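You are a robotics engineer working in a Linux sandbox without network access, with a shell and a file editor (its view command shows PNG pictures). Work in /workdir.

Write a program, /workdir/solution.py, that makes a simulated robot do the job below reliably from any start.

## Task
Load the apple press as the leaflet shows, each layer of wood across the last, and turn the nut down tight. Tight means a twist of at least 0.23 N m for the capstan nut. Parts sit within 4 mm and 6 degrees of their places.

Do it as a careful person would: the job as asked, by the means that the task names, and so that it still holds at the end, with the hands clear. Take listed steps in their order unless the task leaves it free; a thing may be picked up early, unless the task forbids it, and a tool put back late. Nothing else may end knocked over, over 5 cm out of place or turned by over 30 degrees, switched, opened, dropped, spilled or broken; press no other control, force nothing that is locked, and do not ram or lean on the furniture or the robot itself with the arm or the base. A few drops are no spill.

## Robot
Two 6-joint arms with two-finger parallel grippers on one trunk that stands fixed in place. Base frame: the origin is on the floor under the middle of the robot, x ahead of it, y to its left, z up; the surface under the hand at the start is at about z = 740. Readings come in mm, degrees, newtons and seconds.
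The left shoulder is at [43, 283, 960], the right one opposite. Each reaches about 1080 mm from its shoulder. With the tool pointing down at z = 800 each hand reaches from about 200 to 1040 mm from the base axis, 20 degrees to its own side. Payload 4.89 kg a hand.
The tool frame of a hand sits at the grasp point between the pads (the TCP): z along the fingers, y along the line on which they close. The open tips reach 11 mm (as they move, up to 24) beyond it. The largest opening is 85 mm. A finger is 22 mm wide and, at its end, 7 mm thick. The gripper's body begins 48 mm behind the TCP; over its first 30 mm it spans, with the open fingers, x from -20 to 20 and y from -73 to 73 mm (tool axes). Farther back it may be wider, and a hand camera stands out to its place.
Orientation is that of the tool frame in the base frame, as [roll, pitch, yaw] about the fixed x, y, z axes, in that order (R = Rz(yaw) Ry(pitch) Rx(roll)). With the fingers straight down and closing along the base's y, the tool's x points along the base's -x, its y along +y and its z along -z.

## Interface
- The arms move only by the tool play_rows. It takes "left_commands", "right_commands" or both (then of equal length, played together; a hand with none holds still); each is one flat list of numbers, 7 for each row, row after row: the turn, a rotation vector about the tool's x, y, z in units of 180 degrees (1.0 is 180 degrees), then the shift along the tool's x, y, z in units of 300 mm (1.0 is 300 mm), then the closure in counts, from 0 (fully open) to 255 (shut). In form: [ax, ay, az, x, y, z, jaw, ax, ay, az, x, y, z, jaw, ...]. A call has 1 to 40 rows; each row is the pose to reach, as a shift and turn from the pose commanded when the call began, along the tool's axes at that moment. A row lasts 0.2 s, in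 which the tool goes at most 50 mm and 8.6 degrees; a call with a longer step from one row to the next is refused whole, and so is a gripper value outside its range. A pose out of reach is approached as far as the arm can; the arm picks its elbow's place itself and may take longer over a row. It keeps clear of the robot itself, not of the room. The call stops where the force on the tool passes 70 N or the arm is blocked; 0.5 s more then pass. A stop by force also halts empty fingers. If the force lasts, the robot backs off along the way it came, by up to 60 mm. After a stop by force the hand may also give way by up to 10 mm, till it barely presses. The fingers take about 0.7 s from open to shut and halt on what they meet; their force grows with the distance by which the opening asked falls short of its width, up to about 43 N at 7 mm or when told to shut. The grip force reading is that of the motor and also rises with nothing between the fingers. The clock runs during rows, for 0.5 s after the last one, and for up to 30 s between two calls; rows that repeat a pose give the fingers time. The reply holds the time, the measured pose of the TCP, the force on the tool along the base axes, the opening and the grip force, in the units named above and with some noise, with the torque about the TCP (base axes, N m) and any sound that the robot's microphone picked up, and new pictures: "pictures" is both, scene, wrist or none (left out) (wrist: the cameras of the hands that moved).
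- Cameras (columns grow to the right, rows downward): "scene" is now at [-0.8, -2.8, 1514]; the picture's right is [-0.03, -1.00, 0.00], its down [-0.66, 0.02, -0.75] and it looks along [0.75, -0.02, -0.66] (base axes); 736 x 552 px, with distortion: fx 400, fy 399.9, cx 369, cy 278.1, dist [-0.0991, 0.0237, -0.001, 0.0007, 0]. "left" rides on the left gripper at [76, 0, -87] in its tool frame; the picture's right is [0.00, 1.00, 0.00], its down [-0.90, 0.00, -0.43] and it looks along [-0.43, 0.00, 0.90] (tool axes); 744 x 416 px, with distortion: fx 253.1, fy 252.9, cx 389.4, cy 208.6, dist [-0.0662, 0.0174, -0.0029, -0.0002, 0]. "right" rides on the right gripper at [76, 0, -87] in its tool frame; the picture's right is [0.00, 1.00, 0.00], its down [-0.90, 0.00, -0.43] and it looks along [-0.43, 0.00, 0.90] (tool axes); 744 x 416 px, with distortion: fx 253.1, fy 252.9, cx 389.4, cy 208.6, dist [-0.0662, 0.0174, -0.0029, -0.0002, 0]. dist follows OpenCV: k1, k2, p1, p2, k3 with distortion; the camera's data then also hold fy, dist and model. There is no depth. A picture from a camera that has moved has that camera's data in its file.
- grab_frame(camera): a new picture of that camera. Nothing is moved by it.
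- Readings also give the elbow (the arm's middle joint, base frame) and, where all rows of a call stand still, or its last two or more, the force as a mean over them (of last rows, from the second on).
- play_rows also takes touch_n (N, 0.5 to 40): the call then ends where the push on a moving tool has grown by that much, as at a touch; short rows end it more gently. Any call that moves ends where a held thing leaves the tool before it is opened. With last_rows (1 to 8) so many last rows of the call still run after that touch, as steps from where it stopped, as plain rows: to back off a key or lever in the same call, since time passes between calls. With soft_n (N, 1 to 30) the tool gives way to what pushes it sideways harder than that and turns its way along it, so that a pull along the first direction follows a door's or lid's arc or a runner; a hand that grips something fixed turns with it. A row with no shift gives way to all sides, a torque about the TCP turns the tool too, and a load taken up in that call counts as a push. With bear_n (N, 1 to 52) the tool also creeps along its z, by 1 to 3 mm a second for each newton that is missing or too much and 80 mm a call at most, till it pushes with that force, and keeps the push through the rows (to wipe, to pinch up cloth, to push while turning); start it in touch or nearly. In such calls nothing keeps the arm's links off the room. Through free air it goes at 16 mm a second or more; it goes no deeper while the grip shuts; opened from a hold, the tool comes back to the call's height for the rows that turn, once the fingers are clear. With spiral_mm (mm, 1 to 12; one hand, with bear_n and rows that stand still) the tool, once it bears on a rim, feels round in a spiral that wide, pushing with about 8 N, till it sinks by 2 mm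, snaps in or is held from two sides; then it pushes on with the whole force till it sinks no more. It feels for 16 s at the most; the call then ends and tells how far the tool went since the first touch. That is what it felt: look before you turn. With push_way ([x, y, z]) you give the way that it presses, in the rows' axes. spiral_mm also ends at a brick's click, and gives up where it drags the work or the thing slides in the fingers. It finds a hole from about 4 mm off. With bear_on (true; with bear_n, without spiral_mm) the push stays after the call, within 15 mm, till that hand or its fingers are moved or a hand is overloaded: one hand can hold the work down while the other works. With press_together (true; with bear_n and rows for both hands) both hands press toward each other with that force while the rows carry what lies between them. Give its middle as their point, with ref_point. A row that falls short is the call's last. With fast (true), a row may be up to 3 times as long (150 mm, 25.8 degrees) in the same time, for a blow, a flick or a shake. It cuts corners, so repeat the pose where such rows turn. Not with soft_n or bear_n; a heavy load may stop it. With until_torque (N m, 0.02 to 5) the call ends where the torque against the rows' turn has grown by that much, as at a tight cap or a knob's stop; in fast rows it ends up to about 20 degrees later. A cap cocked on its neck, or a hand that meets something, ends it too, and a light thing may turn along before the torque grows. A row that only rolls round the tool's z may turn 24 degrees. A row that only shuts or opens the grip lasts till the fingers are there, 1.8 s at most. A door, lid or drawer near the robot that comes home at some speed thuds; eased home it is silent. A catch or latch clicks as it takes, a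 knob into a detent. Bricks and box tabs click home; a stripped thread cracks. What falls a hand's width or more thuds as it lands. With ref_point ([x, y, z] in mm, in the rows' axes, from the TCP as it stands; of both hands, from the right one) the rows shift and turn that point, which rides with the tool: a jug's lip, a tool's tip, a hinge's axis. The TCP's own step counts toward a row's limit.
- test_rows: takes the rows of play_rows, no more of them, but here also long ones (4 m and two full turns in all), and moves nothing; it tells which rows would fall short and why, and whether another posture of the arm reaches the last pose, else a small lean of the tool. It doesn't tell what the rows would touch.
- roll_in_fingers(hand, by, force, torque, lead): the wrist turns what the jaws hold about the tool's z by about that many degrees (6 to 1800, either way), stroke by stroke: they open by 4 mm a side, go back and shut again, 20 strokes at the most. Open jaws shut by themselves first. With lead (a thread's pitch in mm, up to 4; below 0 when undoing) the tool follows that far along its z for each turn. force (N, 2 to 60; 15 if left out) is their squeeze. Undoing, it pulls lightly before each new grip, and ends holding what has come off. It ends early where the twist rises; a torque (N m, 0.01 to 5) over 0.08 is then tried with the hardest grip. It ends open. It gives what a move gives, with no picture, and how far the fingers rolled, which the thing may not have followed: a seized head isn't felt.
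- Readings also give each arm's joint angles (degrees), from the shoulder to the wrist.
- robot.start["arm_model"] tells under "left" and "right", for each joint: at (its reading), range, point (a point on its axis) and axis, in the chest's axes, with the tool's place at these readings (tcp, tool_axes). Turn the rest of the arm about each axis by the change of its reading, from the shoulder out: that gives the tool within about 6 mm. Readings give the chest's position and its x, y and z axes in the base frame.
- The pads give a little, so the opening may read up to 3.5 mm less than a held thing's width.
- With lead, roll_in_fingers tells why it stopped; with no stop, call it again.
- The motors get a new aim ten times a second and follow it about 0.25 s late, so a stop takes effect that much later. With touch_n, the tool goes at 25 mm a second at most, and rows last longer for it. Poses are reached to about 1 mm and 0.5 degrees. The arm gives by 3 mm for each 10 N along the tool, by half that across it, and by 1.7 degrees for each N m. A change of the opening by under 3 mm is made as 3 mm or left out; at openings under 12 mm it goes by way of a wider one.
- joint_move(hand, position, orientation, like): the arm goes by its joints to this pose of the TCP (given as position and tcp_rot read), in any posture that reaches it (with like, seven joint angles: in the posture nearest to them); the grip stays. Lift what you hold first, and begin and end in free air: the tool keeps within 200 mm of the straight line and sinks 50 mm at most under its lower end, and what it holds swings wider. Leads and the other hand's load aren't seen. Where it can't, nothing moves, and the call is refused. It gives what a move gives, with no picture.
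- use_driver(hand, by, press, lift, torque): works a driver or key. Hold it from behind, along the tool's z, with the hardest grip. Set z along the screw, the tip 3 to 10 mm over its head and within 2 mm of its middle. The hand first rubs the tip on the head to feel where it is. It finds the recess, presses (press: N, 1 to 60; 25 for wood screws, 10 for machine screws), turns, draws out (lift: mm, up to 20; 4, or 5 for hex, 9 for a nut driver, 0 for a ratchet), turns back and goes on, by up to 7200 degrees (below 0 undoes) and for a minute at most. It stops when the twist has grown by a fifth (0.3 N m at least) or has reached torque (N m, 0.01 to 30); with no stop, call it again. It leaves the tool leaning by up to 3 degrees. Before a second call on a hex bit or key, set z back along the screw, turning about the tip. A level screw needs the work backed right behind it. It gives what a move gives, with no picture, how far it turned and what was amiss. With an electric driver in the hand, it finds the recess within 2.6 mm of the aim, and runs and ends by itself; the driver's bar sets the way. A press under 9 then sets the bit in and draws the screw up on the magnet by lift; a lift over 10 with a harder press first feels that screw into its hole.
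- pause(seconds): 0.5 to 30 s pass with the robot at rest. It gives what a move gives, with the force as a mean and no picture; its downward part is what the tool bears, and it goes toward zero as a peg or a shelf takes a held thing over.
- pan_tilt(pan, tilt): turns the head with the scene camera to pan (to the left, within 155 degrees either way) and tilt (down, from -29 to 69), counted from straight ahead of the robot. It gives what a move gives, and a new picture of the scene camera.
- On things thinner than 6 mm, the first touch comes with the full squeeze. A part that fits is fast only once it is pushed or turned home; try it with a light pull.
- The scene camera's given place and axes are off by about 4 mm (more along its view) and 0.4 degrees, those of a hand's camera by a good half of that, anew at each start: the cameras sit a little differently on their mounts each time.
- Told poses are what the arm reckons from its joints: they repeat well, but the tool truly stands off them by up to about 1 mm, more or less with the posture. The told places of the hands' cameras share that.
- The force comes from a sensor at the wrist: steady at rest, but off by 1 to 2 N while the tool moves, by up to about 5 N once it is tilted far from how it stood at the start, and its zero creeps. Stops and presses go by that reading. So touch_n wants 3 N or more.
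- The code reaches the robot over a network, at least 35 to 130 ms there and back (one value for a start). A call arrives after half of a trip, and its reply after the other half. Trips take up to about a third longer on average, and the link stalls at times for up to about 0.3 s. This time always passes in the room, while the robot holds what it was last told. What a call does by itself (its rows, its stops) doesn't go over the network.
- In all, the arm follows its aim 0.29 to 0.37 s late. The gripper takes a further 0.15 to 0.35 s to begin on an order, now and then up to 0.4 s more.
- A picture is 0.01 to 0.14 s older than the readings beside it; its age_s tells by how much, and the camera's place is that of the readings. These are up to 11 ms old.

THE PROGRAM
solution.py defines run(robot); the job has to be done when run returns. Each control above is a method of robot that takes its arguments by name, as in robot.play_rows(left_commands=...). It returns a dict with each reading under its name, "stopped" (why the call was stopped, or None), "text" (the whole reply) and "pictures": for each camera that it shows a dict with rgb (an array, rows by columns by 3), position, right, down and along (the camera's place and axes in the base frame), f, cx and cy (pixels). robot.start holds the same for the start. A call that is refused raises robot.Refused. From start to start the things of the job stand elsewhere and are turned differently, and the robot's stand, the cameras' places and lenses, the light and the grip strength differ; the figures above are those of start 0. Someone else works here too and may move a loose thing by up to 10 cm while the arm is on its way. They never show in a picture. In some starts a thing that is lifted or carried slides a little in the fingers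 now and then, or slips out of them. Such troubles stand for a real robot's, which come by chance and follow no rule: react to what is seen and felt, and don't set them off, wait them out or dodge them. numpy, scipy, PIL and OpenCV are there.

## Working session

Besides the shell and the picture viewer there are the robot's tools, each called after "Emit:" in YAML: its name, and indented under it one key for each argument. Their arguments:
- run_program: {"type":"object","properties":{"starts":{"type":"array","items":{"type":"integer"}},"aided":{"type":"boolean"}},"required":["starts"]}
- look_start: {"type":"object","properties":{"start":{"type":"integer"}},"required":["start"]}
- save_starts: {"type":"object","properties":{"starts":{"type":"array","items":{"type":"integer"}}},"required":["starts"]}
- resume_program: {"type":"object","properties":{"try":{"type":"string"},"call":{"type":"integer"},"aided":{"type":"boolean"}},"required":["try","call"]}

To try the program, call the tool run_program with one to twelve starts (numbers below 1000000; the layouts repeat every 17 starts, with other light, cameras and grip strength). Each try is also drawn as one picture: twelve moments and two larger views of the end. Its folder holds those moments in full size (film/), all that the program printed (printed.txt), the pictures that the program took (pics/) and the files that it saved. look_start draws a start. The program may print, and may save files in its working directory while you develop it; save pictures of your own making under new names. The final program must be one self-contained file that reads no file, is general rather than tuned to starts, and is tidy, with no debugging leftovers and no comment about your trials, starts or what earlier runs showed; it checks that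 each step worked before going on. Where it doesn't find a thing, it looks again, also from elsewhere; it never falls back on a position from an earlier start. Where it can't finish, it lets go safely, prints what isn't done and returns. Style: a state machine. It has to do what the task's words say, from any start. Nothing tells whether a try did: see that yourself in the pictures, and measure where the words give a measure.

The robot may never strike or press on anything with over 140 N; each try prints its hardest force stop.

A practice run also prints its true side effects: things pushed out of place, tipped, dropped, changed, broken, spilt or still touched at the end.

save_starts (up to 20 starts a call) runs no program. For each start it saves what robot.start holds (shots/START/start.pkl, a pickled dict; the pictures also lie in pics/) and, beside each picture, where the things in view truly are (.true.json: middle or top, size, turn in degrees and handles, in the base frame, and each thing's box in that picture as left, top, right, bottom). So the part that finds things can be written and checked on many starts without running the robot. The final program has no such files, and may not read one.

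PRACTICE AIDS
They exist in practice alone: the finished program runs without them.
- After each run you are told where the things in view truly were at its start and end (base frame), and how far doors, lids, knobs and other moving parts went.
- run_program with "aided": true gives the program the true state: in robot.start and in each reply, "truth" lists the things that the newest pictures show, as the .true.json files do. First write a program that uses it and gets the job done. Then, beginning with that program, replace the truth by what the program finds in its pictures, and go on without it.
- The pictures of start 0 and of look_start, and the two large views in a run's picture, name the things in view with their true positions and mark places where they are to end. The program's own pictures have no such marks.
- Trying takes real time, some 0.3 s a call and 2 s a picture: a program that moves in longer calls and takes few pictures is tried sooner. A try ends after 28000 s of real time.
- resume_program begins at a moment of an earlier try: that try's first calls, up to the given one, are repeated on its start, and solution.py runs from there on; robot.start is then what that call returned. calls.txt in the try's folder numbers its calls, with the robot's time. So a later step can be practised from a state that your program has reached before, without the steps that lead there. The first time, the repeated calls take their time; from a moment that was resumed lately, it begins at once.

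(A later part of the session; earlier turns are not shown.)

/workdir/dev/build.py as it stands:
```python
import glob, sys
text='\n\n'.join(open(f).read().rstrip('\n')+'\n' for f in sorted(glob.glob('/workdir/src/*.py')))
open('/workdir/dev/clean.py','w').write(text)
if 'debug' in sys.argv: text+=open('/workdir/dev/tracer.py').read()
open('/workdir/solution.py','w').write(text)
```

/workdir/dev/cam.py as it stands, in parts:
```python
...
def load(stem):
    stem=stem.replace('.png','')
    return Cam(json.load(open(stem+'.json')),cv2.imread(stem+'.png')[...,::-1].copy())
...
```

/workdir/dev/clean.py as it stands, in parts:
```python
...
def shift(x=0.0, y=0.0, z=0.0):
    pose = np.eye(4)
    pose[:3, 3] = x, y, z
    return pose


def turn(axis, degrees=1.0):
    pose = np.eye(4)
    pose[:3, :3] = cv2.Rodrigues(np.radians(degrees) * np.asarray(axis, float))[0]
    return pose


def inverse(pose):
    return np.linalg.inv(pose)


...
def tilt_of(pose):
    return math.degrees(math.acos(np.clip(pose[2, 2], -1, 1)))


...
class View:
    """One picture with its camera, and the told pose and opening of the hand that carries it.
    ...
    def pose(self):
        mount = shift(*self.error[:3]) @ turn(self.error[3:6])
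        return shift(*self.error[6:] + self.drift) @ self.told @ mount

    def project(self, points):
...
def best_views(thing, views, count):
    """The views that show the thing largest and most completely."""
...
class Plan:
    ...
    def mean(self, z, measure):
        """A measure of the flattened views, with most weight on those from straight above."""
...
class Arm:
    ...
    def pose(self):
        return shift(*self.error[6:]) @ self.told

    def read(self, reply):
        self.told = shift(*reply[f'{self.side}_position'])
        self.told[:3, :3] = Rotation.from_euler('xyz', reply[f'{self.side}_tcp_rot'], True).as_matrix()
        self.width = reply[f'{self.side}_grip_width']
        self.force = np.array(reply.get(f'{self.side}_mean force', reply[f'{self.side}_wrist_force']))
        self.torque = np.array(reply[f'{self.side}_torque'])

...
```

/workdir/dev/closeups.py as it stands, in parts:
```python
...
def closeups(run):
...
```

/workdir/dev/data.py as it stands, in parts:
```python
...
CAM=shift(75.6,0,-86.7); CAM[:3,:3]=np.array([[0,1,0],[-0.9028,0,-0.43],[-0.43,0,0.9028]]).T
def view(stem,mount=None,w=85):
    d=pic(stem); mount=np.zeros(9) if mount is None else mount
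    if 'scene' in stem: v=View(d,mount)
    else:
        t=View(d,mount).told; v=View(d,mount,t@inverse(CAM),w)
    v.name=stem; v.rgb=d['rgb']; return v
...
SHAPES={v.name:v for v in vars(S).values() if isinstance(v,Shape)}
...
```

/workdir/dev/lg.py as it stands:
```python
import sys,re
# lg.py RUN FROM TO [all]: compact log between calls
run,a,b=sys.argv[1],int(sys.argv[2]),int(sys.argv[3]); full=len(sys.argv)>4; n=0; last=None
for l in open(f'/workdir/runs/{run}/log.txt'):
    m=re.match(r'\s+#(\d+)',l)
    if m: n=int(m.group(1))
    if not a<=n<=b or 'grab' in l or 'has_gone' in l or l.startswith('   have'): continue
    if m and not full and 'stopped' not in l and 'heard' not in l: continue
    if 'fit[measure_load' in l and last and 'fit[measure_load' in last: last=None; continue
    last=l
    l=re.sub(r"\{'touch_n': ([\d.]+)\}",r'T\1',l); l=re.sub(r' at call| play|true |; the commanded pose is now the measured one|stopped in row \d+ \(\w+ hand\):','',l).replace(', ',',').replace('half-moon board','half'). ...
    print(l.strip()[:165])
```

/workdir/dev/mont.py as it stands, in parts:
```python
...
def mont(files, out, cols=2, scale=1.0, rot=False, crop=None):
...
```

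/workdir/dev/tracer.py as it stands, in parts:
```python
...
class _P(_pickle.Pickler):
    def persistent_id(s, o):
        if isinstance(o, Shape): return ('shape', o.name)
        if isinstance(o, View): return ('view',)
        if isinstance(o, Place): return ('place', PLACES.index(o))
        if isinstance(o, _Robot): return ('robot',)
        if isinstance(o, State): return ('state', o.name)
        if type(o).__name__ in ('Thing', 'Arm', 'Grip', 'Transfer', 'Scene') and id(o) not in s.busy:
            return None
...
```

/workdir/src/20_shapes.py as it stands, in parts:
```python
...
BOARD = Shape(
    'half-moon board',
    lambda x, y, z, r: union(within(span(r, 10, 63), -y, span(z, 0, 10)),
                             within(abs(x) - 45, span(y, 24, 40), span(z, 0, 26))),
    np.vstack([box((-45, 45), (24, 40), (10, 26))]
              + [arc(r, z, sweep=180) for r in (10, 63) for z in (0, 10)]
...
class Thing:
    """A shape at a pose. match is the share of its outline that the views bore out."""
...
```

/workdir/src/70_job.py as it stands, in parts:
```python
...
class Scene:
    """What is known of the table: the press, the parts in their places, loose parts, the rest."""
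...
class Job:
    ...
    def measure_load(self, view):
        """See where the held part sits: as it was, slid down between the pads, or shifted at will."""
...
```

```bash
cd /workdir && export OMP_NUM_THREADS=1 OPENBLAS_NUM_THREADS=1; cat > w/t9.py <<'E'
"""measure_load on the saved in-hand views, starting from the truth plus an offset"""
import sys; sys.path.insert(0,'/workdir/dev')
from closeups import *
import types
C=[c for r in (17,23,27,33) for c in closeups(f'016_start{r}')]
res={}
for c in C:
    if c['caller']!='measure_load' or c['tilt']>2 or c['match']<0.45 or abs(c['dyaw'])>8 or np.linalg.norm(c['err'])>7: continue
    v=view(c['stem'],c['M'],c['w']); sh=c['shape']; t=Thing(sh,shift(*c['pos']-c['err'])@turn(Z,c['yaw']-c['dyaw']))
    tool=shift(*c['M'][6:])@v.tool
    for name,off in (('same',(0,0,0)),('xy',(1.2,-1.2,0)),('slid',(0,0,6))):
        J=object.__new__(Job); J.arm=types.SimpleNamespace(pose=tool); J.transfer=types.SimpleNamespace(grip=types.SimpleNamespace(askew=0)); J.scene=Scene()
        J.load=Thing(sh,inverse(tool)@shift(*off)@t.pose)
        for _ in range(2): m=J.measure_load(v)
        e=m.middle-t.middle; res.setdefault((sh.name[:4],name),[]).append((np.hypot(*e[:2]),abs(e[2]),tilt_of(m.pose)))
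for k,r in sorted(res.items()): print(k,len(r),'mean',np.mean(r,0).round(1),'max',np.max(r,0).round(1))
E
python3 w/t9.py
```

```text
('bag', 'same') 10 mean [1.3 0.9 1.1] max [2.3 2.  2. ]
('bag', 'slid') 10 mean [1.4 0.9 1.1] max [2.3 2.  1.8]
('bag', 'xy') 10 mean [1.3 1.  1.1] max [2.3 2.  2.2]
('beam', 'same') 8 mean [2.  0.4 0.7] max [3.3 0.7 2.3]
('beam', 'slid') 8 mean [1.9 0.5 0.9] max [3.2 1.  2.5]
('beam', 'xy') 8 mean [2.  0.3 0.9] max [3.3 0.8 2.4]
('bloc', 'same') 23 mean [0.8 0.3 0.7] max [1.6 0.8 2. ]
('bloc', 'slid') 23 mean [0.6 0.4 0.8] max [1.6 1.1 1.9]
('bloc', 'xy') 23 mean [1.  0.4 1. ] max [1.6 0.9 2.2]
('cage', 'same') 11 mean [1.2 0.7 0.5] max [2.8 1.3 2.1]
('cage', 'slid') 11 mean [1.2 0.7 0.5] max [2.8 1.5 2.1]
('cage', 'xy') 11 mean [1.2 0.7 0.5] max [2.8 1.3 2. ]
('half', 'same') 25 mean [1.2 0.6 1.1] max [2.4 2.5 2.5]
('half', 'slid') 25 mean [1.3 1.9 2. ] max [4.7 9.  5.7]
('half', 'xy') 25 mean [1.1 0.4 1.6] max [2.1 1.  4.2]
('nut', 'same') 7 mean [1.1 0.9 0.8] max [2.  1.6 1.8]
('nut', 'slid') 7 mean [1.5 1.3 1.3] max [3.6 3.1 3.7]
('nut', 'xy') 7 mean [1.4 1.  1. ] max [2.8 2.2 2.1]
('wash', 'same') 3 mean [1.4 0.1 1.6] max [1.8 0.2 3.7]
('wash', 'slid') 3 mean [1.1 0.9 2.1] max [1.3 2.  3.1]
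('wash', 'xy') 3 mean [1.3 0.2 1.2] max [1.7 0.2 3. ]
```

```bash
cd /workdir && export OMP_NUM_THREADS=1 OPENBLAS_NUM_THREADS=1; (python3 dev/plantest.py 1 4 6 8 > w/s1.txt 2>&1 & python3 dev/plantest.py 10 13 15 16 > w/s2.txt 2>&1; wait); cat w/s1.txt w/s2.txt | cut -c1-260; echo "drop noscrew" > dev/mode.txt; python3 dev/build.py debug
```

```text
1 bag:l6(18,12)g7 bag:r5(18,12)g7 cage:l6(0,17)g3 half:l8(12,16)g5 half:l11(32,16)g8 bloc:r6(12,16)g10 bloc:r6(12,16)g10 beam:r5(12,16)g12 wash:r10(7,14)g16 nut:r3(12,16)g10 strokes 8 rows 1688 16
4 bag:r6(18,12)g6 bag:l5(18,12)g7 cage:l5(0,17)g3 half:l7(12,16)g5 half:l7(12,16)g5 bloc:r6(12,16)g10 bloc:r8(12,16)g19 beam:r4(0,16)g12 wash:r5(0,14)g16 nut:r3(0,16)g10 strokes 9 rows 1786 25
6 bag:l6(18,12)g7 bag:r5(18,12)g7 cage:l8(0,17)g3 half:l8(22,16)g6 half:l19(32,16)g13 bloc:r6(12,16)g10 bloc:r7(12,16)g10 beam:r6(22,16)g12 wash:r11(13,14)g16 nut:r7(22,16)g11 strokes 24 rows 2124 14
8 bag:r6(18,12)g7 bag:l7(18,12)g7 cage:l6(0,17)g3 half:l9(12,16)g5 half:l10(22,16)g6 bloc:r7(0,16)g9 bloc:r6(12,16)g10 beam:r5(0,16)g12 wash:r9(13,14)g16 nut:r4(0,16)g10 strokes 8 rows 1776 21
10 bag:l7(18,12)g7 bag:r6(18,12)g7 cage:r5(0,17)g3 half:r7(12,16)g5 half:r7(12,16)g5 bloc:l6(12,16)g10 bloc:l7(0,16)g9 beam:l5(0,16)g12 wash:l7(0,14)g16 nut:l3(0,16)g10 strokes 9 rows 1774 22
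13 bag:r5(18,12)g7 bag:l5(18,12)g7 cage:l7(0,17)g3 half:l12(32,16)g8 half:l18(32,16)g13 bloc:r6(12,16)g10 bloc:r7(12,16)g10 beam:r6(22,16)g12 wash:r7(7,14)g16 nut:r3(12,16)g11 strokes 8 rows 1694 14
15 bag:r5(18,12)g7 bag:l6(18,12)g7 cage:l8(0,17)g3 half:l7(12,16)g5 half:l10(32,16)g8 bloc:r6(12,16)g11 bloc:r7(12,16)g11 beam:r6(22,16)g12 wash:r9(7,14)g16 nut:r5(12,16)g10 strokes 12 rows 1895 15
16 bag:r7(18,12)g7 bag:l6(18,12)g7 cage:l7(0,17)g3 half:l8(22,16)g6 half:l12(32,16)g8 bloc:r6(12,16)g10 bloc:r7(12,16)g10 beam:r25(23,16,a8)g14 wash:r6(7,14)g16 nut:r4(12,16)g11 strokes 8 rows 1816 18
```

Emit:
run_program:
  starts: [18,21,25,32]
  aided: true

```text
start 18: the program ran to its end; ended at 1115 s after 537 calls; force stops 0; side effects: ap nut was dropped, not set down; ap cake1 was dropped, not set down; ap moon1 was dropped, not set down; picture: runs/017_start18/film.png
truly, at the start (base frame, mm): apple press pan middle [813.0, -37.0, 840.0], turned 86.0 degrees; slatted cage middle [860.0, 366.0, 792.0], turned -86.0 degrees; pomace bag middle [709.0, 185.0, 766.0], turned -88.0 degrees; pomace bag middle [807.0, -391.0, 766.0], turned -172.0 degrees; half-moon board middle [641.0, 348.0, 763.0], turned 174.0 degrees; press block middle [860.0, -210.0, 761.0], turned -90.0 degrees; half-moon board middle [935.0, 212.0, 762.0], turned 158.0 degrees; press block middle [836.0, -274.0, 761.0], turned 83.0 degrees; cross beam middle [755.0, -250.0, 760.0], turned -90.0 degrees; iron washer middle [693.0, -351.0, 753.0], turned 127.0 degrees; capstan nut middle [680.0, -250.0, 765.0], turned -90.0 degrees; cage board middle [783.0, 259.0, 745.0], turned -88.0 degrees; block board middle [780.0, -320.0, 749.0], turned -90.0 degrees
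truly, at the end (base frame, mm): apple press pan middle [813.0, -37.0, 840.0], turned 86.0 degrees; slatted cage middle [813.0, -37.0, 822.0], turned -94.0 degrees; pomace bag middle [812.0, -35.0, 796.0], turned -155.0 degrees; pomace bag middle [812.0, -36.0, 829.0], turned -154.0 degrees; half-moon board middle [845.0, -39.0, 859.0], turned -95.0 degrees; press block middle [816.0, -8.0, 883.0], turned -95.0 degrees; half-moon board middle [781.0, -33.0, 859.0], turned 85.0 degrees; press block middle [811.0, -68.0, 883.0], turned 85.0 degrees; cross beam middle [813.0, -37.0, 904.0], turned -95.0 degrees; iron washer middle [813.0, -38.0, 917.0], turned 108.0 degrees; capstan nut middle [813.0, -37.0, 948.0], turned 85.0 degrees
carry: TEST DROP of bag at row 2
The bag is in its place.
approach: the bag is not where it was
carry: TEST DROP of bag at row 4
approach: a beam is not where it was
The bag is in its place.
carry: TEST DROP of cage at row 0
The bag is in its place.
The cage is in its place.
carry: TEST DROP of half-moon board at row 3
The half-moon board is in its place.
carry: TEST DROP of half-moon board at row 5
The half-moon board is in its place.
carry: TEST DROP of block at row 0
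The block is in its place.
carry: TEST DROP of block at row 0
The block is in its place.
carry: TEST DROP of beam at row 10
The beam is in its place.
carry: TEST DROP of washer at row 1
The washer is in its place.
carry: TEST DROP of nut at row 12
The nut is in its place.
Not done: tightening the nut

start 21: the program ran to its end; ended at 1342 s after 671 calls; force stops 0; side effects: ap cake0 was dropped, not set down; ap moon1 was dropped, not set down; ap cake1 was dropped, not set down; picture: runs/017_start21/film.png
truly, at the start (base frame, mm): apple press pan middle [602.0, -36.0, 840.0], turned -82.0 degrees; slatted cage middle [738.0, 366.0, 791.0], turned -79.0 degrees; pomace bag middle [553.0, 188.0, 766.0], turned -90.0 degrees; pomace bag middle [705.0, -390.0, 766.0], turned -90.0 degrees; half-moon board middle [538.0, 332.0, 763.0], turned -90.0 degrees; press block middle [794.0, -194.0, 751.0], turned -1.0 degrees; half-moon board middle [743.0, 161.0, 763.0], turned -12.0 degrees; press block middle [710.0, -270.0, 761.0], turned -90.0 degrees; cross beam middle [605.0, -250.0, 760.0], turned -90.0 degrees; iron washer middle [522.0, -448.0, 753.0], turned -48.0 degrees; capstan nut middle [516.0, -309.0, 765.0], turned 47.0 degrees; cage board middle [630.0, 260.0, 745.0], turned -90.0 degrees; block board middle [630.0, -320.0, 749.0], turned -90.0 degrees
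truly, at the end (base frame, mm): apple press pan middle [602.0, -36.0, 840.0], turned -82.0 degrees; slatted cage middle [603.0, -36.0, 822.0], turned -33.0 degrees; pomace bag middle [601.0, -36.0, 829.0], turned -143.0 degrees; pomace bag middle [601.0, -38.0, 796.0], turned -83.0 degrees; half-moon board middle [634.0, -32.0, 859.0], turned -82.0 degrees; press block middle [794.0, -194.0, 751.0], turned -1.0 degrees; half-moon board middle [350.0, 189.0, 755.0], turned -67.0 degrees; press block middle [712.0, -266.0, 761.0], turned -89.0 degrees; cross beam middle [605.0, -250.0, 760.0], turned -90.0 degrees; iron washer middle [522.0, -448.0, 753.0], turned -48.0 degrees; capstan nut middle [516.0, -309.0, 765.0], turned 47.0 degrees
carry: TEST DROP of bag at row 5
The bag is in its place.
carry: TEST DROP of bag at row 0
The bag is in its place.
carry: TEST DROP of cage at row 1
The cage is in its place.
carry: TEST DROP of half-moon board at row 2
The half-moon board is in its place.
carry: TEST DROP of half-moon board at row 14
search: a half-moon board is not found
survey: a half-moon board is not found
choose: no way is found to take the half-moon board
survey: a half-moon board is not found
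survey: a half-moon board is not found
survey: a half-moon board is not found
survey: a half-moon board is not found
survey: a half-moon board is not found
choose: no way is found to take the half-moon board
survey: a half-moon board is not found
survey: a half-moon board is not found
survey: a half-moon board is not found
survey: a half-moon board is not found
survey: a half-moon board is not found
choose: no way is found to take the half-moon board
survey: a half-moon board is not found
Not done: placing a half-moon board, placing a block, placing a block, placing a beam, placing a washer, placing a nut, tightening the nut

start 25: the program ran to its end; ended at 1062 s after 509 calls; force stops 0; side effects: none; picture: runs/017_start25/film.png
truly, at the start (base frame, mm): apple press pan middle [780.0, -80.0, 840.0], turned -90.0 degrees; slatted cage middle [784.0, 325.0, 792.0], turned 92.0 degrees; pomace bag middle [768.0, 117.0, 766.0], turned -5.0 degrees; pomace bag middle [856.0, -454.0, 766.0], turned 119.0 degrees; half-moon board middle [619.0, 287.0, 760.0], turned 78.0 degrees; press block middle [860.0, -260.0, 761.0], turned -90.0 degrees; half-moon board middle [917.0, 247.0, 763.0], turned 84.0 degrees; press block middle [825.0, -315.0, 761.0], turned 65.0 degrees; cross beam middle [701.0, -372.0, 760.0], turned 29.0 degrees; iron washer middle [945.0, -306.0, 748.0], turned 91.0 degrees; capstan nut middle [679.0, -263.0, 765.0], turned -108.0 degrees; block board middle [780.0, -370.0, 749.0], turned -90.0 degrees; cage board middle [780.0, 210.0, 745.0], turned -90.0 degrees
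truly, at the end (base frame, mm): apple press pan middle [780.0, -80.0, 840.0], turned -90.0 degrees; slatted cage middle [780.0, -82.0, 822.0], turned 58.0 degrees; pomace bag middle [778.0, -82.0, 829.0], turned -32.0 degrees; pomace bag middle [779.0, -79.0, 796.0], turned 149.0 degrees; half-moon board middle [812.0, -81.0, 859.0], turned -91.0 degrees; press block middle [780.0, -110.0, 883.0], turned -90.0 degrees; half-moon board middle [747.0, -80.0, 859.0], turned 91.0 degrees; press block middle [779.0, -50.0, 883.0], turned -90.0 degrees; cross beam middle [701.0, -373.0, 760.0], turned 30.0 degrees; iron washer middle [945.0, -306.0, 748.0], turned 91.0 degrees; capstan nut middle [679.0, -263.0, 765.0], turned -108.0 degrees
carry: TEST DROP of bag at row 6
The bag is in its place.
carry: TEST DROP of bag at row 4
carry: stopped in row 5 (left hand): the held thing left the tool; the commanded pose is now the measured one
carry: the bag is not seen in the fingers
The bag is in its place.
carry: TEST DROP of cage at row 0
The cage is in its place.
carry: TEST DROP of half-moon board at row 0
The half-moon board is in its place.
carry: TEST DROP of half-moon board at row 5
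The half-moon board is in its place.
grasp: stopped in row 7 (right hand): the held thing left the tool; the commanded pose is now the measured one
carry: TEST DROP of block at row 4
The block is in its place.
carry: TEST DROP of block at row 1
The block is in its place.
carry: TEST DROP of beam at row 0
approach: a washer is not where it was
approach: a washer is not where it was
approach: a washer is not where it was
approach: a washer is not where it was
approach: a washer is not where it was
approach: a washer is not where it was
approach: a washer is not where it was
approach: a washer is not where it was
approach: a washer is not where it was
Not done: placing a beam, placing a washer, placing a nut, tightening the nut

start 32: the program ran to its end; ended at 1231 s after 625 calls; force stops 0; side effects: ap washer was dropped, not set down; ap cake0 was dropped, not set down; ap moon0 was dropped, not set down; picture: runs/017_start32/film.png
truly, at the start (base frame, mm): apple press pan middle [837.0, -22.0, 840.0], turned -86.0 degrees; slatted cage middle [984.0, 359.0, 789.0], turned -49.0 degrees; pomace bag middle [753.0, 188.0, 766.0], turned -90.0 degrees; pomace bag middle [894.0, -433.0, 766.0], turned -75.0 degrees; half-moon board middle [738.0, 332.0, 763.0], turned -90.0 degrees; press block middle [938.0, -228.0, 761.0], turned -95.0 degrees; half-moon board middle [933.0, 172.0, 763.0], turned -11.0 degrees; press block middle [906.0, -314.0, 761.0], turned 95.0 degrees; cross beam middle [801.0, -219.0, 760.0], turned 55.0 degrees; iron washer middle [763.0, -378.0, 761.0], turned 167.0 degrees; capstan nut middle [667.0, -380.0, 755.0], turned 131.0 degrees; cage board middle [830.0, 260.0, 745.0], turned -90.0 degrees; block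 board middle [850.0, -331.0, 749.0], turned -95.0 degrees
truly, at the end (base frame, mm): apple press pan middle [837.0, -22.0, 840.0], turned -86.0 degrees; slatted cage middle [837.0, -21.0, 822.0], turned -86.0 degrees; pomace bag middle [838.0, -24.0, 829.0], turned -148.0 degrees; half-moon board middle [805.0, -22.0, 859.0], turned 94.0 degrees; press block middle [836.0, 9.0, 883.0], turned -86.0 degrees; half-moon board middle [870.0, -19.0, 859.0], turned -86.0 degrees; press block middle [839.0, -52.0, 883.0], turned 93.0 degrees; cross beam middle [837.0, -22.0, 904.0], turned -87.0 degrees; iron washer middle [838.0, -22.0, 917.0], turned 110.0 degrees; capstan nut middle [837.0, -22.0, 948.0], turned -67.0 degrees
carry: TEST DROP of bag at row 3
The bag is in its place.
carry: TEST DROP of bag at row 4
The bag is in its place.
carry: TEST DROP of cage at row 4
The cage is in its place.
carry: TEST DROP of half-moon board at row 14
lower: the half-moon board does not go down
The half-moon board is in its place.
carry: TEST DROP of half-moon board at row 3
The half-moon board is in its place.
carry: TEST DROP of block at row 5
The block is in its place.
carry: TEST DROP of block at row 2
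grasp: stopped in row 7 (right hand): the held thing left the tool; the commanded pose is now the measured one
The block is in its place.
carry: TEST DROP of beam at row 7
search: a beam is not found
The beam is in its place.
carry: TEST DROP of washer at row 11
The washer is in its place.
carry: TEST DROP of nut at row 1
lower: the nut does not go down
lower: the nut does not go down
set_aside: stopped in row 14 (right hand): the held thing left the tool; the commanded pose is now the measured one
The nut is in its place.
Not done: tightening the nut
```

```bash
cd /workdir; ls runs/017_start25 | grep -c view_; grep -n "TEST DROP of beam" runs/017_start25/log.txt | cut -c1-30; n=$(grep -m1 "TEST DROP of beam" runs/017_start25/log.txt | sed -E 's/ *#([0-9]+).*/\1/'); grep -n -E "has_gone" runs/017_start25/log.txt | tail -4 | cut -c1-190; grep -B12 -m1 "a washer is not where" runs/017_start25/log.txt | cut -c1-190 | grep -v "  have \(pan\|spout\|bag\|cage\|half\|block\|slate\|rails\|leaf\|cloth\)"; ls runs/017_start25/state_* | tail -22 | xargs -n1 basename | tr '\n' ' '
```

```text
144
1037:** SETBACK TEST DROP of b
1457:    fit[has_gone] nut n1 m0.66 moved [-2.0, 0.0, -0.0] [677.3, -264.6, 750.7] yaw 71.5 tilt 2.9 | ERR [-1.4, -0.9, 0.7] dyaw -0.5 true tilt 0
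1458:    fit[has_gone] washer n1 m0.16 moved [-0.4, -1.6, -0.5] [944.4, -308.9, 743.3] yaw -0.2 tilt 12.6 | ERR [0.2, -2.9, -1.3] dyaw 0.0 true tilt 15
1511:    fit[has_gone] nut n1 m0.68 moved [-2.0, 0.1, -0.3] [676.8, -265.5, 752.2] yaw 72.8 tilt 3.3 | ERR [-1.7, -1.8, 2.1] dyaw 0.8 true tilt 0
1512:    fit[has_gone] washer n1 m0.19 moved [-0.7, -1.6, -0.5] [943.1, -310.1, 744.4] yaw -0.2 tilt 11.9 | ERR [-1.1, -4.1, -0.2] dyaw 0.0 true tilt 15
== CHOOSE at call 401
snapshot failed PicklingError("Can't pickle <class '<run_path>.Push'>: import of module '<run_path>' failed")
   plan beam right cost 5.6 place 7 grip at [4.9, 0.0, 33.2] lean 12 askew 0 open 50
== APPROACH at call 401
snapshot failed PicklingError("Can't pickle <class '<run_path>.Push'>: import of module '<run_path>' failed")
  #402 t846 play 20  r [723.4, -364.7, 864.2] [178.9, -12.7, -149.7] w85.3 F[0.4, 0.7, 0.6] T[-0.08, 0.05, 0.01]
  #403 t0 grab  {'camera': 'right'}
    fit[measure] beam n1 m0.83 moved [-0.9, 1.1, 1.8] [700.5, -372.6, 749.7] yaw 30.5 tilt 0.9 | ERR [-0.4, 0.3, -0.3] dyaw 0.5 true tilt 0
    fit[measure] beam n1 m0.83 moved [0.2, -0.2, 0.0] [700.7, -372.8, 750.0] yaw 30.5 tilt 0.0 | ERR [-0.3, 0.2, 0.0] dyaw 0.5 true tilt 0
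    fit[has_gone] nut n1 m0.68 moved [-1.1, 1.3, 0.7] [677.2, -262.8, 748.7] yaw 72.4 tilt 2.6 | ERR [-1.3, 0.7, -1.4] dyaw 0.4 true tilt 0
    fit[has_gone] washer n1 m0.15 moved [-0.5, 1.0, -0.1] [943.3, -305.7, 744.7] yaw -0.3 tilt 13.5 | ERR [-0.9, 0.3, 0.1] dyaw 0.0 true tilt 15
** SETBACK a washer is not where it was
state_0437_SEARCH.pkl state_0447_APPROACH.pkl state_0447_CHOOSE.pkl state_0449_RECOVER.pkl state_0449_SEARCH.pkl state_0458_APPROACH.pkl state_0458_CHOOSE.pkl state_0460_RECOVER.pkl state_0460_SEARCH.pkl state_0470_APPROACH.pkl state_0470_CHOOSE.pkl state_0472_RECOVER.pkl state_0472_SEARCH.pkl state_0481_APPROACH.pkl state_0481_CHOOSE.pkl state_0483_RECOVER.pkl state_0483_SEARCH.pkl state_0493_APPROACH.pkl state_0493_CHOOSE.pkl state_0495_RECOVER.pkl state_0495_SEARCH.pkl state_0504_CHOOSE.pkl 
```

```bash
cd /workdir && for r in 18 21 25 32; do echo "-- $r"; grep -E "SETBACK|push " runs/017_start$r/log.txt | grep -v "TEST DROP" | sed -E 's/\*\* SETBACK //; s/; the commanded.*//' | cut -c1-110 | uniq -c | head -12; done; grep -n -B3 "does not go down" runs/017_start32/log.txt | grep "#" | cut -c1-40
```

```text
-- 18
      1 the bag is not where it was
      1 a beam is not where it was
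      1    push bag right cost 0.3 [805.3, -127.5, 846.9] -> [806.5, -115.4, 846.9] lean 18
      1    push nut right cost 9.5 [739.6, -146.4, 788.7] -> [671.0, -121.5, 788.7] lean 15
-- 21
      1    push bag left cost -2.0 [578.3, 52.6, 848.6] -> [581.6, 40.3, 848.6] lean 18
      2 a half-moon board is not found
      1 no way is found to take the half-moon board
      5 a half-moon board is not found
      1 no way is found to take the half-moon board
      5 a half-moon board is not found
      1 no way is found to take the half-moon board
      1 a half-moon board is not found
-- 25
      1 stopped in row 5 (left hand): the held thing left the tool
      1 the bag is not seen in the fingers
      1    push bag right cost -2.0 [713.3, -144.5, 848.6] -> [722.4, -136.0, 848.6] lean 18
      1 stopped in row 7 (right hand): the held thing left the tool
      9 a washer is not where it was
-- 32
      1    push bag left cost -2.1 [783.1, 52.1, 848.7] -> [791.8, 40.8, 848.7] lean 18
      1 the half-moon board does not go down
      1 stopped in row 7 (right hand): the held thing left the tool
      1 a beam is not found
      2 the nut does not go down
      1 stopped in row 14 (right hand): the held thing left the tool
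526-  #219 t448 play 1 {'touch_n': 15} l
1371-  #542 t1074 play 1 {'touch_n': 15}
1417-  #566 t1098 play 1 {'touch_n': 15}
```

```bash
cd /workdir && export OMP_NUM_THREADS=1 OPENBLAS_NUM_THREADS=1; sed -i "s/'Transfer', 'Scene')/'Transfer', 'Scene', 'Push')/g" dev/tracer.py; cat > dev/rv.py <<'E'
"""views saved by the tracer"""
import sys,re; sys.path.insert(0,'/workdir/dev')
from snap import *
_M={}
def log(run): return open(f'/workdir/runs/{run}/log.txt').read().split('\n')
def mounts(run):
    if run not in _M:
        m=eval([l for l in log(run) if 'mounts' in l][0].split('mounts')[1]); _M[run]={'left':np.array(m[0]),'right':np.array(m[1]),'scene':np.zeros(9)}
    return _M[run]
def calls(run,lo=0,hi=9999): return [c for c in sorted(int(f[-8:-4]) for f in glob.glob(f'/workdir/runs/{run}/view_*.pkl')) if lo<=c<=hi]
def rview(run,call):
    d=pickle.load(open(f'/workdir/runs/{run}/view_{call:04d}.pkl','rb')); d['rgb']=cv2.imdecode(np.frombuffer(d['jpg'],np.uint8),1)[...,::-1].copy()
    E=mounts(run)[d['camera']]; v=View(d,E)
    if d['camera']!='scene': v=View(d,E,v.told@inverse(CAM),d['width'])
    v.rgb,v.truth,v.name,v.call=d['rgb'],d['truth'],d['camera'],call; return v
def had(run,call):
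    """the scene as last listed up to that call (tilts left out)"""
    n=0; cur=[]; last=[]
    for l in log(run):
        m=re.match(r'\s+#(\d+)',l)
        if m: n=int(m.group(1))
        if n>call: break
        if 'mounts' in l: last=[]
        m=re.match(r'   have (.*) m([\d.]+) (\[.*?\]) yaw ([-\d.]+) tilt ([\d.]+)',l)
        if m: last.append(Thing(SHAPES[m.group(1)],shift(*eval(m.group(3)))@turn(Z,float(m.group(4))),float(m.group(2))))
    return last
def crop(v,p,r=70,size=300):
    c=v.project(np.array([p],float))[0]; k=int(r*v.focal[0]/np.linalg.norm(v.pose[:3,3]-p))
    im=cv2.getRectSubPix(np.ascontiguousarray(v.rgb[...,::-1]),(2*k,2*k),tuple(map(float,c))); im=cv2.resize(im,(size,size),interpolation=cv2.INTER_CUBIC)[::-1,::-1].copy()
    cv2.putText(im,str(v.call),(3,14),0,0.5,(0,255,255)); return im
E
cat > w/t10.py <<'E'
import sys; sys.path.insert(0,'/workdir/dev')
from rv import *
ims=[]
v=rview('017_start25',403); ims.append(cv2.resize(v.rgb[::-1,::-1,::-1],(536,300))); ims.append(crop(v,(944,-306,748),60))
print([(t['name'],t['centre'],t['tilt']) for t in v.truth if 'wash' in t['name']], v.pose[:3,3].round(), v.project(np.array([[944,-306,748.]])))
r='017_start21'; n=[int(re.match(r'\s+#(\d+)',l).group(1)) for l,m in zip(log(r),log(r)[1:]) if 'TEST DROP of half' in m and '#' in l]; print(n)
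t=Thing(BOARD,shift(350,189,745)); V=[rview(r,c) for c in calls(r,n[-1],n[-1]+110)]
for v in best_views(t,[v for v in V if v.name!='scene'],3): ims.append(crop(v,(350,189,755),110)); print([(t['centre'],t['tilt']) for t in v.truth if 'moon' in t['name']])
mont(ims,'/workdir/w/a.png',3)
E
python3 w/t10.py; python3 dev/lg.py 017_start21 185 215 | cut -c1-170 | head -14
```

```text
[('iron washer', [945.0, -306.0, 748.0], 15)] [ 677. -393.  964.] [[334.20621348 403.38312984]]
[178, 220]
[([634.0, -32.0, 859.0], 0), ([350.0, 189.0, 755.0], 148)]
[([634.0, -32.0, 859.0], 0), ([350.0, 189.0, 755.0], 148)]
[([634.0, -32.0, 859.0], 0), ([350.0, 189.0, 755.0], 148)]
fit[fp] pan n1 m0.75 moved [0.4,0.4,0.0] [602.8,-35.3,740.0] yaw 0.0 tilt 0.0 | ERR [0.8,0.7,-0.0] dyaw 0.0 tilt 0
fit[fp] pan n1 m0.78 moved [-1.0,-0.3,-0.0] [601.4,-36.0,740.0] yaw 0.0 tilt 0.0 | ERR [-0.6,0.1,-0.0] dyaw 0.0 tilt 0
fit[fp] pan n1 m0.63 moved [-0.8,0.4,0.0] [601.6,-35.3,740.0] yaw 0.0 tilt 0.0 | ERR [-0.4,0.8,-0.0] dyaw 0.0 tilt 0
fit[find_parts] half n3 m0.77 moved [1.4,0.3,-0.9] [737.6,130.5,749.2] yaw -12.0 tilt 0.8 | ERR [0.9,0.4,-0.8] dyaw 0.0 tilt 0
fit[find_parts] block n2 m0.76 moved [0.2,0.0,-1.1] [794.5,-194.3,738.7] yaw 89.1 tilt 1.7 | ERR [0.2,-0.5,-1.3] dyaw 0.1 tilt 0
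fit[review_stack] bag n3 m0.57 moved [1.2,-0.2,-0.9] [601.9,-36.4,811.8] yaw -22.3 tilt 0.3 | ERR [0.8,-0.4,-0.7] dyaw 0.0 tilt 0
fit[review_stack] cage n3 m0.73 moved [0.4,-0.1,-0.3] [602.9,-35.3,779.6] yaw 65.0 tilt 0.2 | ERR [-0.2,0.6,0.1] dyaw 0.0 tilt 0
mounts [[-0.62,-1.01,-0.13,-0.13,-0.06,0.12,0.09,0.0,-0.37],[3.95,1.63,-0.8,0.08,-0.12,0.22,0.08,-0.05,0.86]]
== CHOOSE 188
snapshot failed PicklingError("Can't pickle <class '<run_path>.Push'>: import of module '<run_path>' failed")
plan half left cost 7.1 place 3 grip at [-23.1,32.0,38.2] lean 12 askew 0 open 32
cpu 7 s
== APPROACH 188
snapshot failed PicklingError("Can't pickle <class '<run_path>.Push'>: import of module '<run_path>' failed")
```

View /workdir/w/a.png

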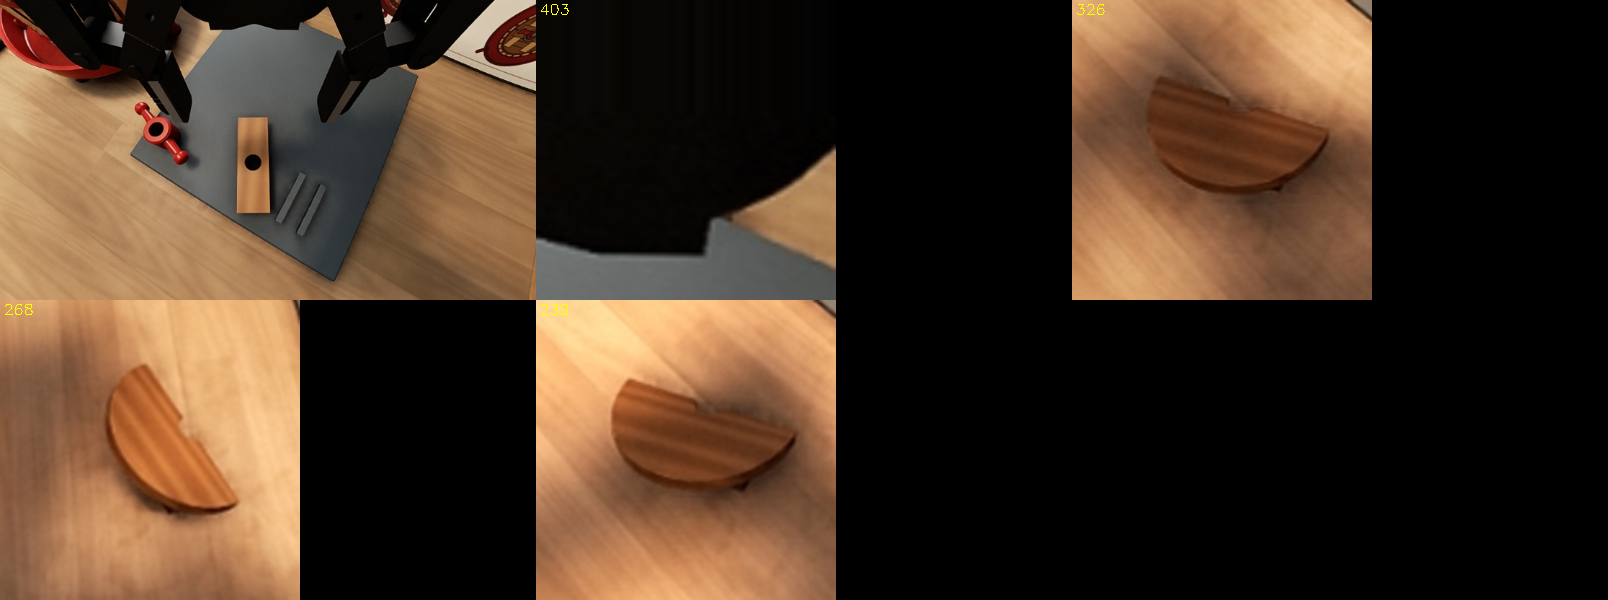

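```bash
cd /workdir && python3 dev/lg.py 017_start21 218 222 all | cut -c1-190 | grep "#"; echo; python3 dev/lg.py 017_start32 200 240 | grep -v "snapshot\|fit\[fp\|has_gone" | cut -c1-165 | head -34
```

```text
#218 t454 8 T15 l [766.3,157.4,823.3] [179.7,-11.9,168.0] w16.0 F[-0.7,-0.3,-0.1] T[0.07,-0.1,0.01]
#220 t460 19  l [492.0,47.4,1006.3] [179.8,-11.9,-82.3] w0.0 F[0.43,0.7,1.9] T[-0.04,0.08,-0.01]
#221 t462 3  l [492.0,47.4,1006.3] [179.8,-11.9,-82.3] w6.1 F[0.38,0.72,1.87] T[-0.06,0.04,0.0]
#222 t464 7  l [490.7,53.6,1037.2] [179.8,-11.9,-82.3] w6.1 F[0.1,0.2,0.9] T[0.01,0.01,-0.02]

fit[load] half n1 m0.67 moved [-0.4,0.4,-0.2] [838.1,-22.7,967.7] yaw 93.4 tilt 0.2 | ERR [0.7,0.4,-0.2] dyaw 0.4 tilt 1
fit[load] half n1 m0.66 moved [-0.4,0.6,-0.0] [838.1,-22.5,967.7] yaw 93.3 tilt 0.4 | ERR [0.7,0.7,-0.0] dyaw 0.3 tilt 1
== LOWER 200
#205 t434 5 T5.0 l [802.5,3.8,884.3] [179.5,22.4,92.8] w16.0 F[-0.2,-0.8,0.9] T[0.13,-0.02,0.06] !!  the force on the tool changed by as much as was asked; the comma
fit[load] half n1 m0.45 moved [-0.0,-1.3,0.4] [836.9,-21.8,846.0] yaw 92.6 tilt 0.4 | ERR [0.5,-0.2,0.2] dyaw -0.4 tilt 1
fit[load] half n1 m0.50 moved [-0.9,-5.1,2.9] [836.5,-27.5,849.7] yaw 91.0 tilt 6.1 | ERR [-0.4,-3.9,2.6] dyaw -2.0 tilt 1
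#209 t439 5 T5.0 l [801.8,5.4,884.4] [179.1,22.9,93.6] w16.0 F[-0.7,-1.5,-0.2] T[0.15,-0.02,0.07] !!  the force on the tool changed by as much as was asked; the comm
fit[load] half n1 m0.58 moved [-1.1,-2.2,2.6] [835.9,-24.4,849.2] yaw 91.2 tilt 5.2 | ERR [-0.6,-2.9,2.1] dyaw -2.8 tilt 1
fit[load] half n1 m0.48 moved [-0.8,-5.1,2.3] [836.2,-26.9,849.0] yaw 91.5 tilt 4.5 | ERR [-0.4,-5.7,1.8] dyaw -2.5 tilt 1
#213 t443 6 T5.0 l [800.7,3.5,885.4] [179.1,17.7,96.1] w16.0 F[-1.2,-4.6,-0.5] T[0.06,-0.1,-0.05] !!  the force on the tool changed by as much as was asked; the comm
fit[load] half n1 m0.59 moved [0.5,-0.3,-0.4] [836.2,-21.2,847.1] yaw 94.3 tilt 0.7 | ERR [0.8,-1.7,0.2] dyaw -1.7 tilt 1
fit[load] half n1 m0.57 moved [0.4,-1.6,-0.7] [836.2,-22.9,847.0] yaw 94.0 tilt 0.6 | ERR [0.7,-3.0,-0.3] dyaw -2.0 tilt 1
#217 t447 5 T5.0 l [800.9,4.7,888.0] [178.7,18.5,95.0] w16.0 F[-0.7,-2.3,-0.7] T[0.18,-0.06,0.02] !!  the force on the tool changed by as much as was asked; the comm
fit[load] half n1 m0.58 moved [0.4,0.6,-0.7] [836.6,-20.0,849.6] yaw 94.4 tilt 0.4 | ERR [1.1,-1.4,-0.6] dyaw -0.6 tilt 1
fit[load] half n1 m0.56 moved [0.6,-0.3,-1.6] [837.0,-21.1,849.1] yaw 94.2 tilt 1.3 | ERR [1.3,-2.3,-1.5] dyaw -0.8 tilt 1
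** SETBACK the half does not go down
== RECOVER 219
== CARRY 220
fit[load] half n1 m0.64 moved [0.4,1.8,-0.5] [838.2,-16.5,967.1] yaw 95.0 tilt 0.5 | ERR [0.9,0.8,-0.9] dyaw 0.0 tilt 1
fit[load] half n1 m0.65 moved [0.2,1.5,-0.8] [838.3,-17.2,967.2] yaw 94.4 tilt 1.6 | ERR [0.7,0.6,-1.2] dyaw -0.6 tilt 1
== LOWER 223
#228 t466 5 T5.0 l [802.9,3.6,885.1] [179.0,17.9,93.5] w16.0 F[0.5,-1.0,0.4] T[0.09,0.04,0.02] !!  the force on the tool changed by as much as was asked; the command
fit[load] half n1 m0.53 moved [-0.7,-1.3,-0.1] [837.4,-21.2,845.8] yaw 92.9 tilt 0.6 | ERR [1.0,-0.9,-0.3] dyaw -1.1 tilt 1
fit[load] half n1 m0.57 moved [-1.0,-2.6,0.2] [837.3,-23.1,846.3] yaw 92.4 tilt 1.4 | ERR [0.6,-2.2,-0.1] dyaw -1.6 tilt 1
== RELEASE 229
== CHECK 232
fit[check] half n1 m0.74 moved [0.0,2.7,0.1] [838.2,-19.6,845.9] yaw 93.7 tilt 0.8 | ERR [1.9,0.5,0.2] dyaw -0.3 tilt 0
fit[review_stack] cage n1 m0.84 moved [-0.2,0.3,0.1] [838.9,-19.4,780.3] yaw -20.7 tilt 0.7 | ERR [2.0,1.1,0.8] dyaw 0.0 tilt 0
== CHOOSE 234
plan half left cost 10.0 place 3 grip at [-31.0,32.0,38.6] lean 32 askew 0 open 32
== APPROACH 234
fit[measure] half n1 m0.72 moved [-1.4,-0.1,-0.4] [927.6,140.7,749.0] yaw -11.3 tilt 0.7 | ERR [0.7,-0.3,-1.2] dyaw -0.3 tilt 0
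fit[measure] half n1 m0.70 moved [-1.3,0.4,-0.1] [926.2,141.0,749.9] yaw -11.4 tilt 0.0 | ERR [-0.5,-0.1,-0.1] dyaw -0.4 tilt 0
== GRASP 236
```

```bash
cd /workdir && f() { python3 dev/lg.py $1 $2 $3 | grep -v "snapshot\|fit\[fp\|has_gone\|review_stack\|mounts\|cpu" | sed -E 's/!!  the force on the tool changed.*/touch/; s/ yaw / y/; s/ tilt / t/g; s/moved //; s/dyaw //' | cut -c1-135; }; f 017_start32 516 546 | head -30; echo ----; n=$(grep -B1 -m1 "bag is not seen" runs/017_start25/log.txt | head -1); grep -n -B22 -m1 "bag is not seen" runs/017_start25/log.txt | grep -E "#|fit\[meas|plan" | sed -E 's/ yaw / y/; s/ tilt / t/g; s/moved //; s/dyaw //; s/, /,/g' | cut -c1-150 | tail -14
```

```text
== CARRY 518
fit[load] nut n1 m0.39 [-0.2,0.4,0.8] [764.4,-54.9,966.6] y-146.8 t2.7 | ERR [-1.0,-1.6,0.6] 0.2 t180
fit[load] nut n1 m0.45 [1.9,1.3,-3.1] [765.5,-54.8,962.8] y-149.3 t7.2 | ERR [1.0,-0.6,-3.4] -2.3 t180
fit[load] nut n1 m0.41 [0.2,1.1,2.7] [837.5,-19.9,970.6] y-148.6 t9.5 | ERR [-1.2,-0.6,1.4] -1.6 t172
== LOWER 523
#526 t1059 6 T5.0 r [830.8,-25.4,968.9] [177.5,19.3,-143.9] w30.4 F[-1.3,-2.1,-0.1] T[0.13,-0.16,0.04] touch
fit[load] nut n1 m0.42 [-0.0,0.0,-0.2] [835.4,-22.8,937.7] y-146.3 t0.8 | ERR [-1.5,-1.6,-1.3] -2.3 t173
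fit[load] nut n1 m0.43 [3.5,2.1,-2.5] [839.2,-20.8,935.5] y-147.1 t1.4 | ERR [2.0,0.5,-3.5] -3.1 t173
#530 t1063 6 T5.0 r [830.9,-24.1,970.5] [177.3,20.0,-143.9] w30.4 F[-0.2,0.0,1.1] T[-0.02,0.02,0.04] touch
fit[load] nut n1 m0.44 [0.3,-0.0,0.0] [836.0,-21.3,939.4] y-146.2 t0.3 | ERR [-1.0,-1.2,-1.6] -2.2 t172
fit[load] nut n1 m0.46 [2.5,2.2,-1.6] [838.2,-18.7,937.8] y-145.4 t0.8 | ERR [1.2,1.1,-3.2] -1.4 t172
#535 t1068 6 T5.0 r [830.8,-24.3,970.4] [176.9,20.2,-144.1] w30.4 F[-1.1,-0.9,0.8] T[0.08,-0.08,0.05] touch
fit[load] nut n1 m0.44 [0.5,-0.2,-0.1] [836.5,-21.6,939.2] y-147.7 t0.8 | ERR [0.3,-1.5,-1.8] -3.7 t172
fit[load] nut n1 m0.51 [0.5,3.0,1.9] [836.4,-18.3,941.2] y-142.3 t0.1 | ERR [0.4,1.7,0.2] 1.7 t172
#540 t1073 6 T5.0 r [830.3,-24.8,970.3] [175.8,19.6,-142.9] w30.4 F[-1.3,-1.3,0.4] T[0.04,-0.07,0.04] touch
fit[load] nut n1 m0.44 [0.3,0.2,0.4] [836.0,-21.6,939.4] y-147.0 t0.9 | ERR [-0.3,-1.5,-1.6] -4.0 t172
fit[load] nut n1 m0.41 [7.2,7.2,-4.4] [843.4,-13.9,934.6] y-145.2 t3.6 | ERR [6.7,5.5,-6.4] -2.2 t172
** SETBACK the nut does not go down
== RECOVER 542
== CARRY 543
fit[load] nut n1 m0.41 [-0.3,0.1,-0.4] [835.2,-22.1,967.7] y-145.3 t1.7 | ERR [-0.4,-1.8,-1.3] -3.3 t172
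fit[load] nut n1 m0.49 [4.6,7.4,-4.9] [839.9,-13.6,963.3] y-141.6 t4.0 | ERR [4.4,5.5,-5.7] 0.4 t172
== LOWER 546
----
229-  #94 t0 grab  {'camera': 'left'}
230-    fit[measure] bag n1 m0.62 [-0.3,-1.1,-0.3] [756.3,101.5,748.9] y47.3 t0.6 | ERR [-0.6,-0.4,-0.6] 0.0 true t0
231-    fit[measure] bag n1 m0.60 [-0.5,-0.2,-0.3] [755.7,101.4,749.7] y47.2 t0.1 | ERR [-1.2,-0.7,0.2] 0.0 true t0
235-  #95 t189 play 2  l [704.5,68.8,827.8] [162.3,-0.1,122.0] w60.1 F[0.2,-0.7,-1.0] T[0.13,0.0,0.03]
236-  #96 t190 play 3  l [704.2,68.6,828.0] [162.3,-0.1,122.0] w60.1 F[0.39,-0.91,-0.92] T[0.17,0.03,0.05]
237-  #97 t193 play 10 {'touch_n': 5.0} l [715.4,76.1,785.0] [161.9,0.1,122.5] w60.1 F[-0.4,-0.7,-1.2] T[0.12,-0.1,0.01]
238-  #98 t196 play 3  l [716.9,76.4,787.7] [161.6,0.1,122.7] w47.3 F[1.41,1.32,3.5] T[0.15,0.29,0.01]
239-  #99 t198 play 8 {'touch_n': 15} l [716.0,76.1,820.1] [162.2,0.0,122.6] w47.3 F[-0.5,-0.4,-4.0] T[0.02,0.01,0.0]
241-  #100 t200 play 17  l [714.7,75.5,905.5] [161.8,0.1,122.1] w29.9 F[-0.1,-0.9,-1.3] T[0.17,-0.05,0.03] !! stopped in row 5 (left hand): the held t
245-  #101 t203 play 12  l [662.3,12.8,1007.2] [150.9,0.0,45.1] w0.0 F[1.1,-0.9,-0.7] T[0.09,0.11,0.0]
246-  #102 t0 grab  {'camera': 'left'}
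247-    fit[measure_load] bag n1 m0.11 [0.9,1.6,-0.9] [700.2,-22.6,977.6] y-28.0 t10.1 | ERR [-81.0,58.4,197.8] 0.0 true t0
248-    fit[measure_load] bag n1 m0.17 [-7.5,-6.2,0.9] [686.8,-34.6,980.5] y-39.6 t24.0 | ERR [-89.4,50.5,199.6] 0.0 true t0
249-    fit[measure_load] bag n1 m0.22 [-12.6,-10.0,-0.9] [685.4,-34.6,977.5] y-30.9 t8.9 | ERR [-94.4,46.8,197.8] 0.0 true t0
```

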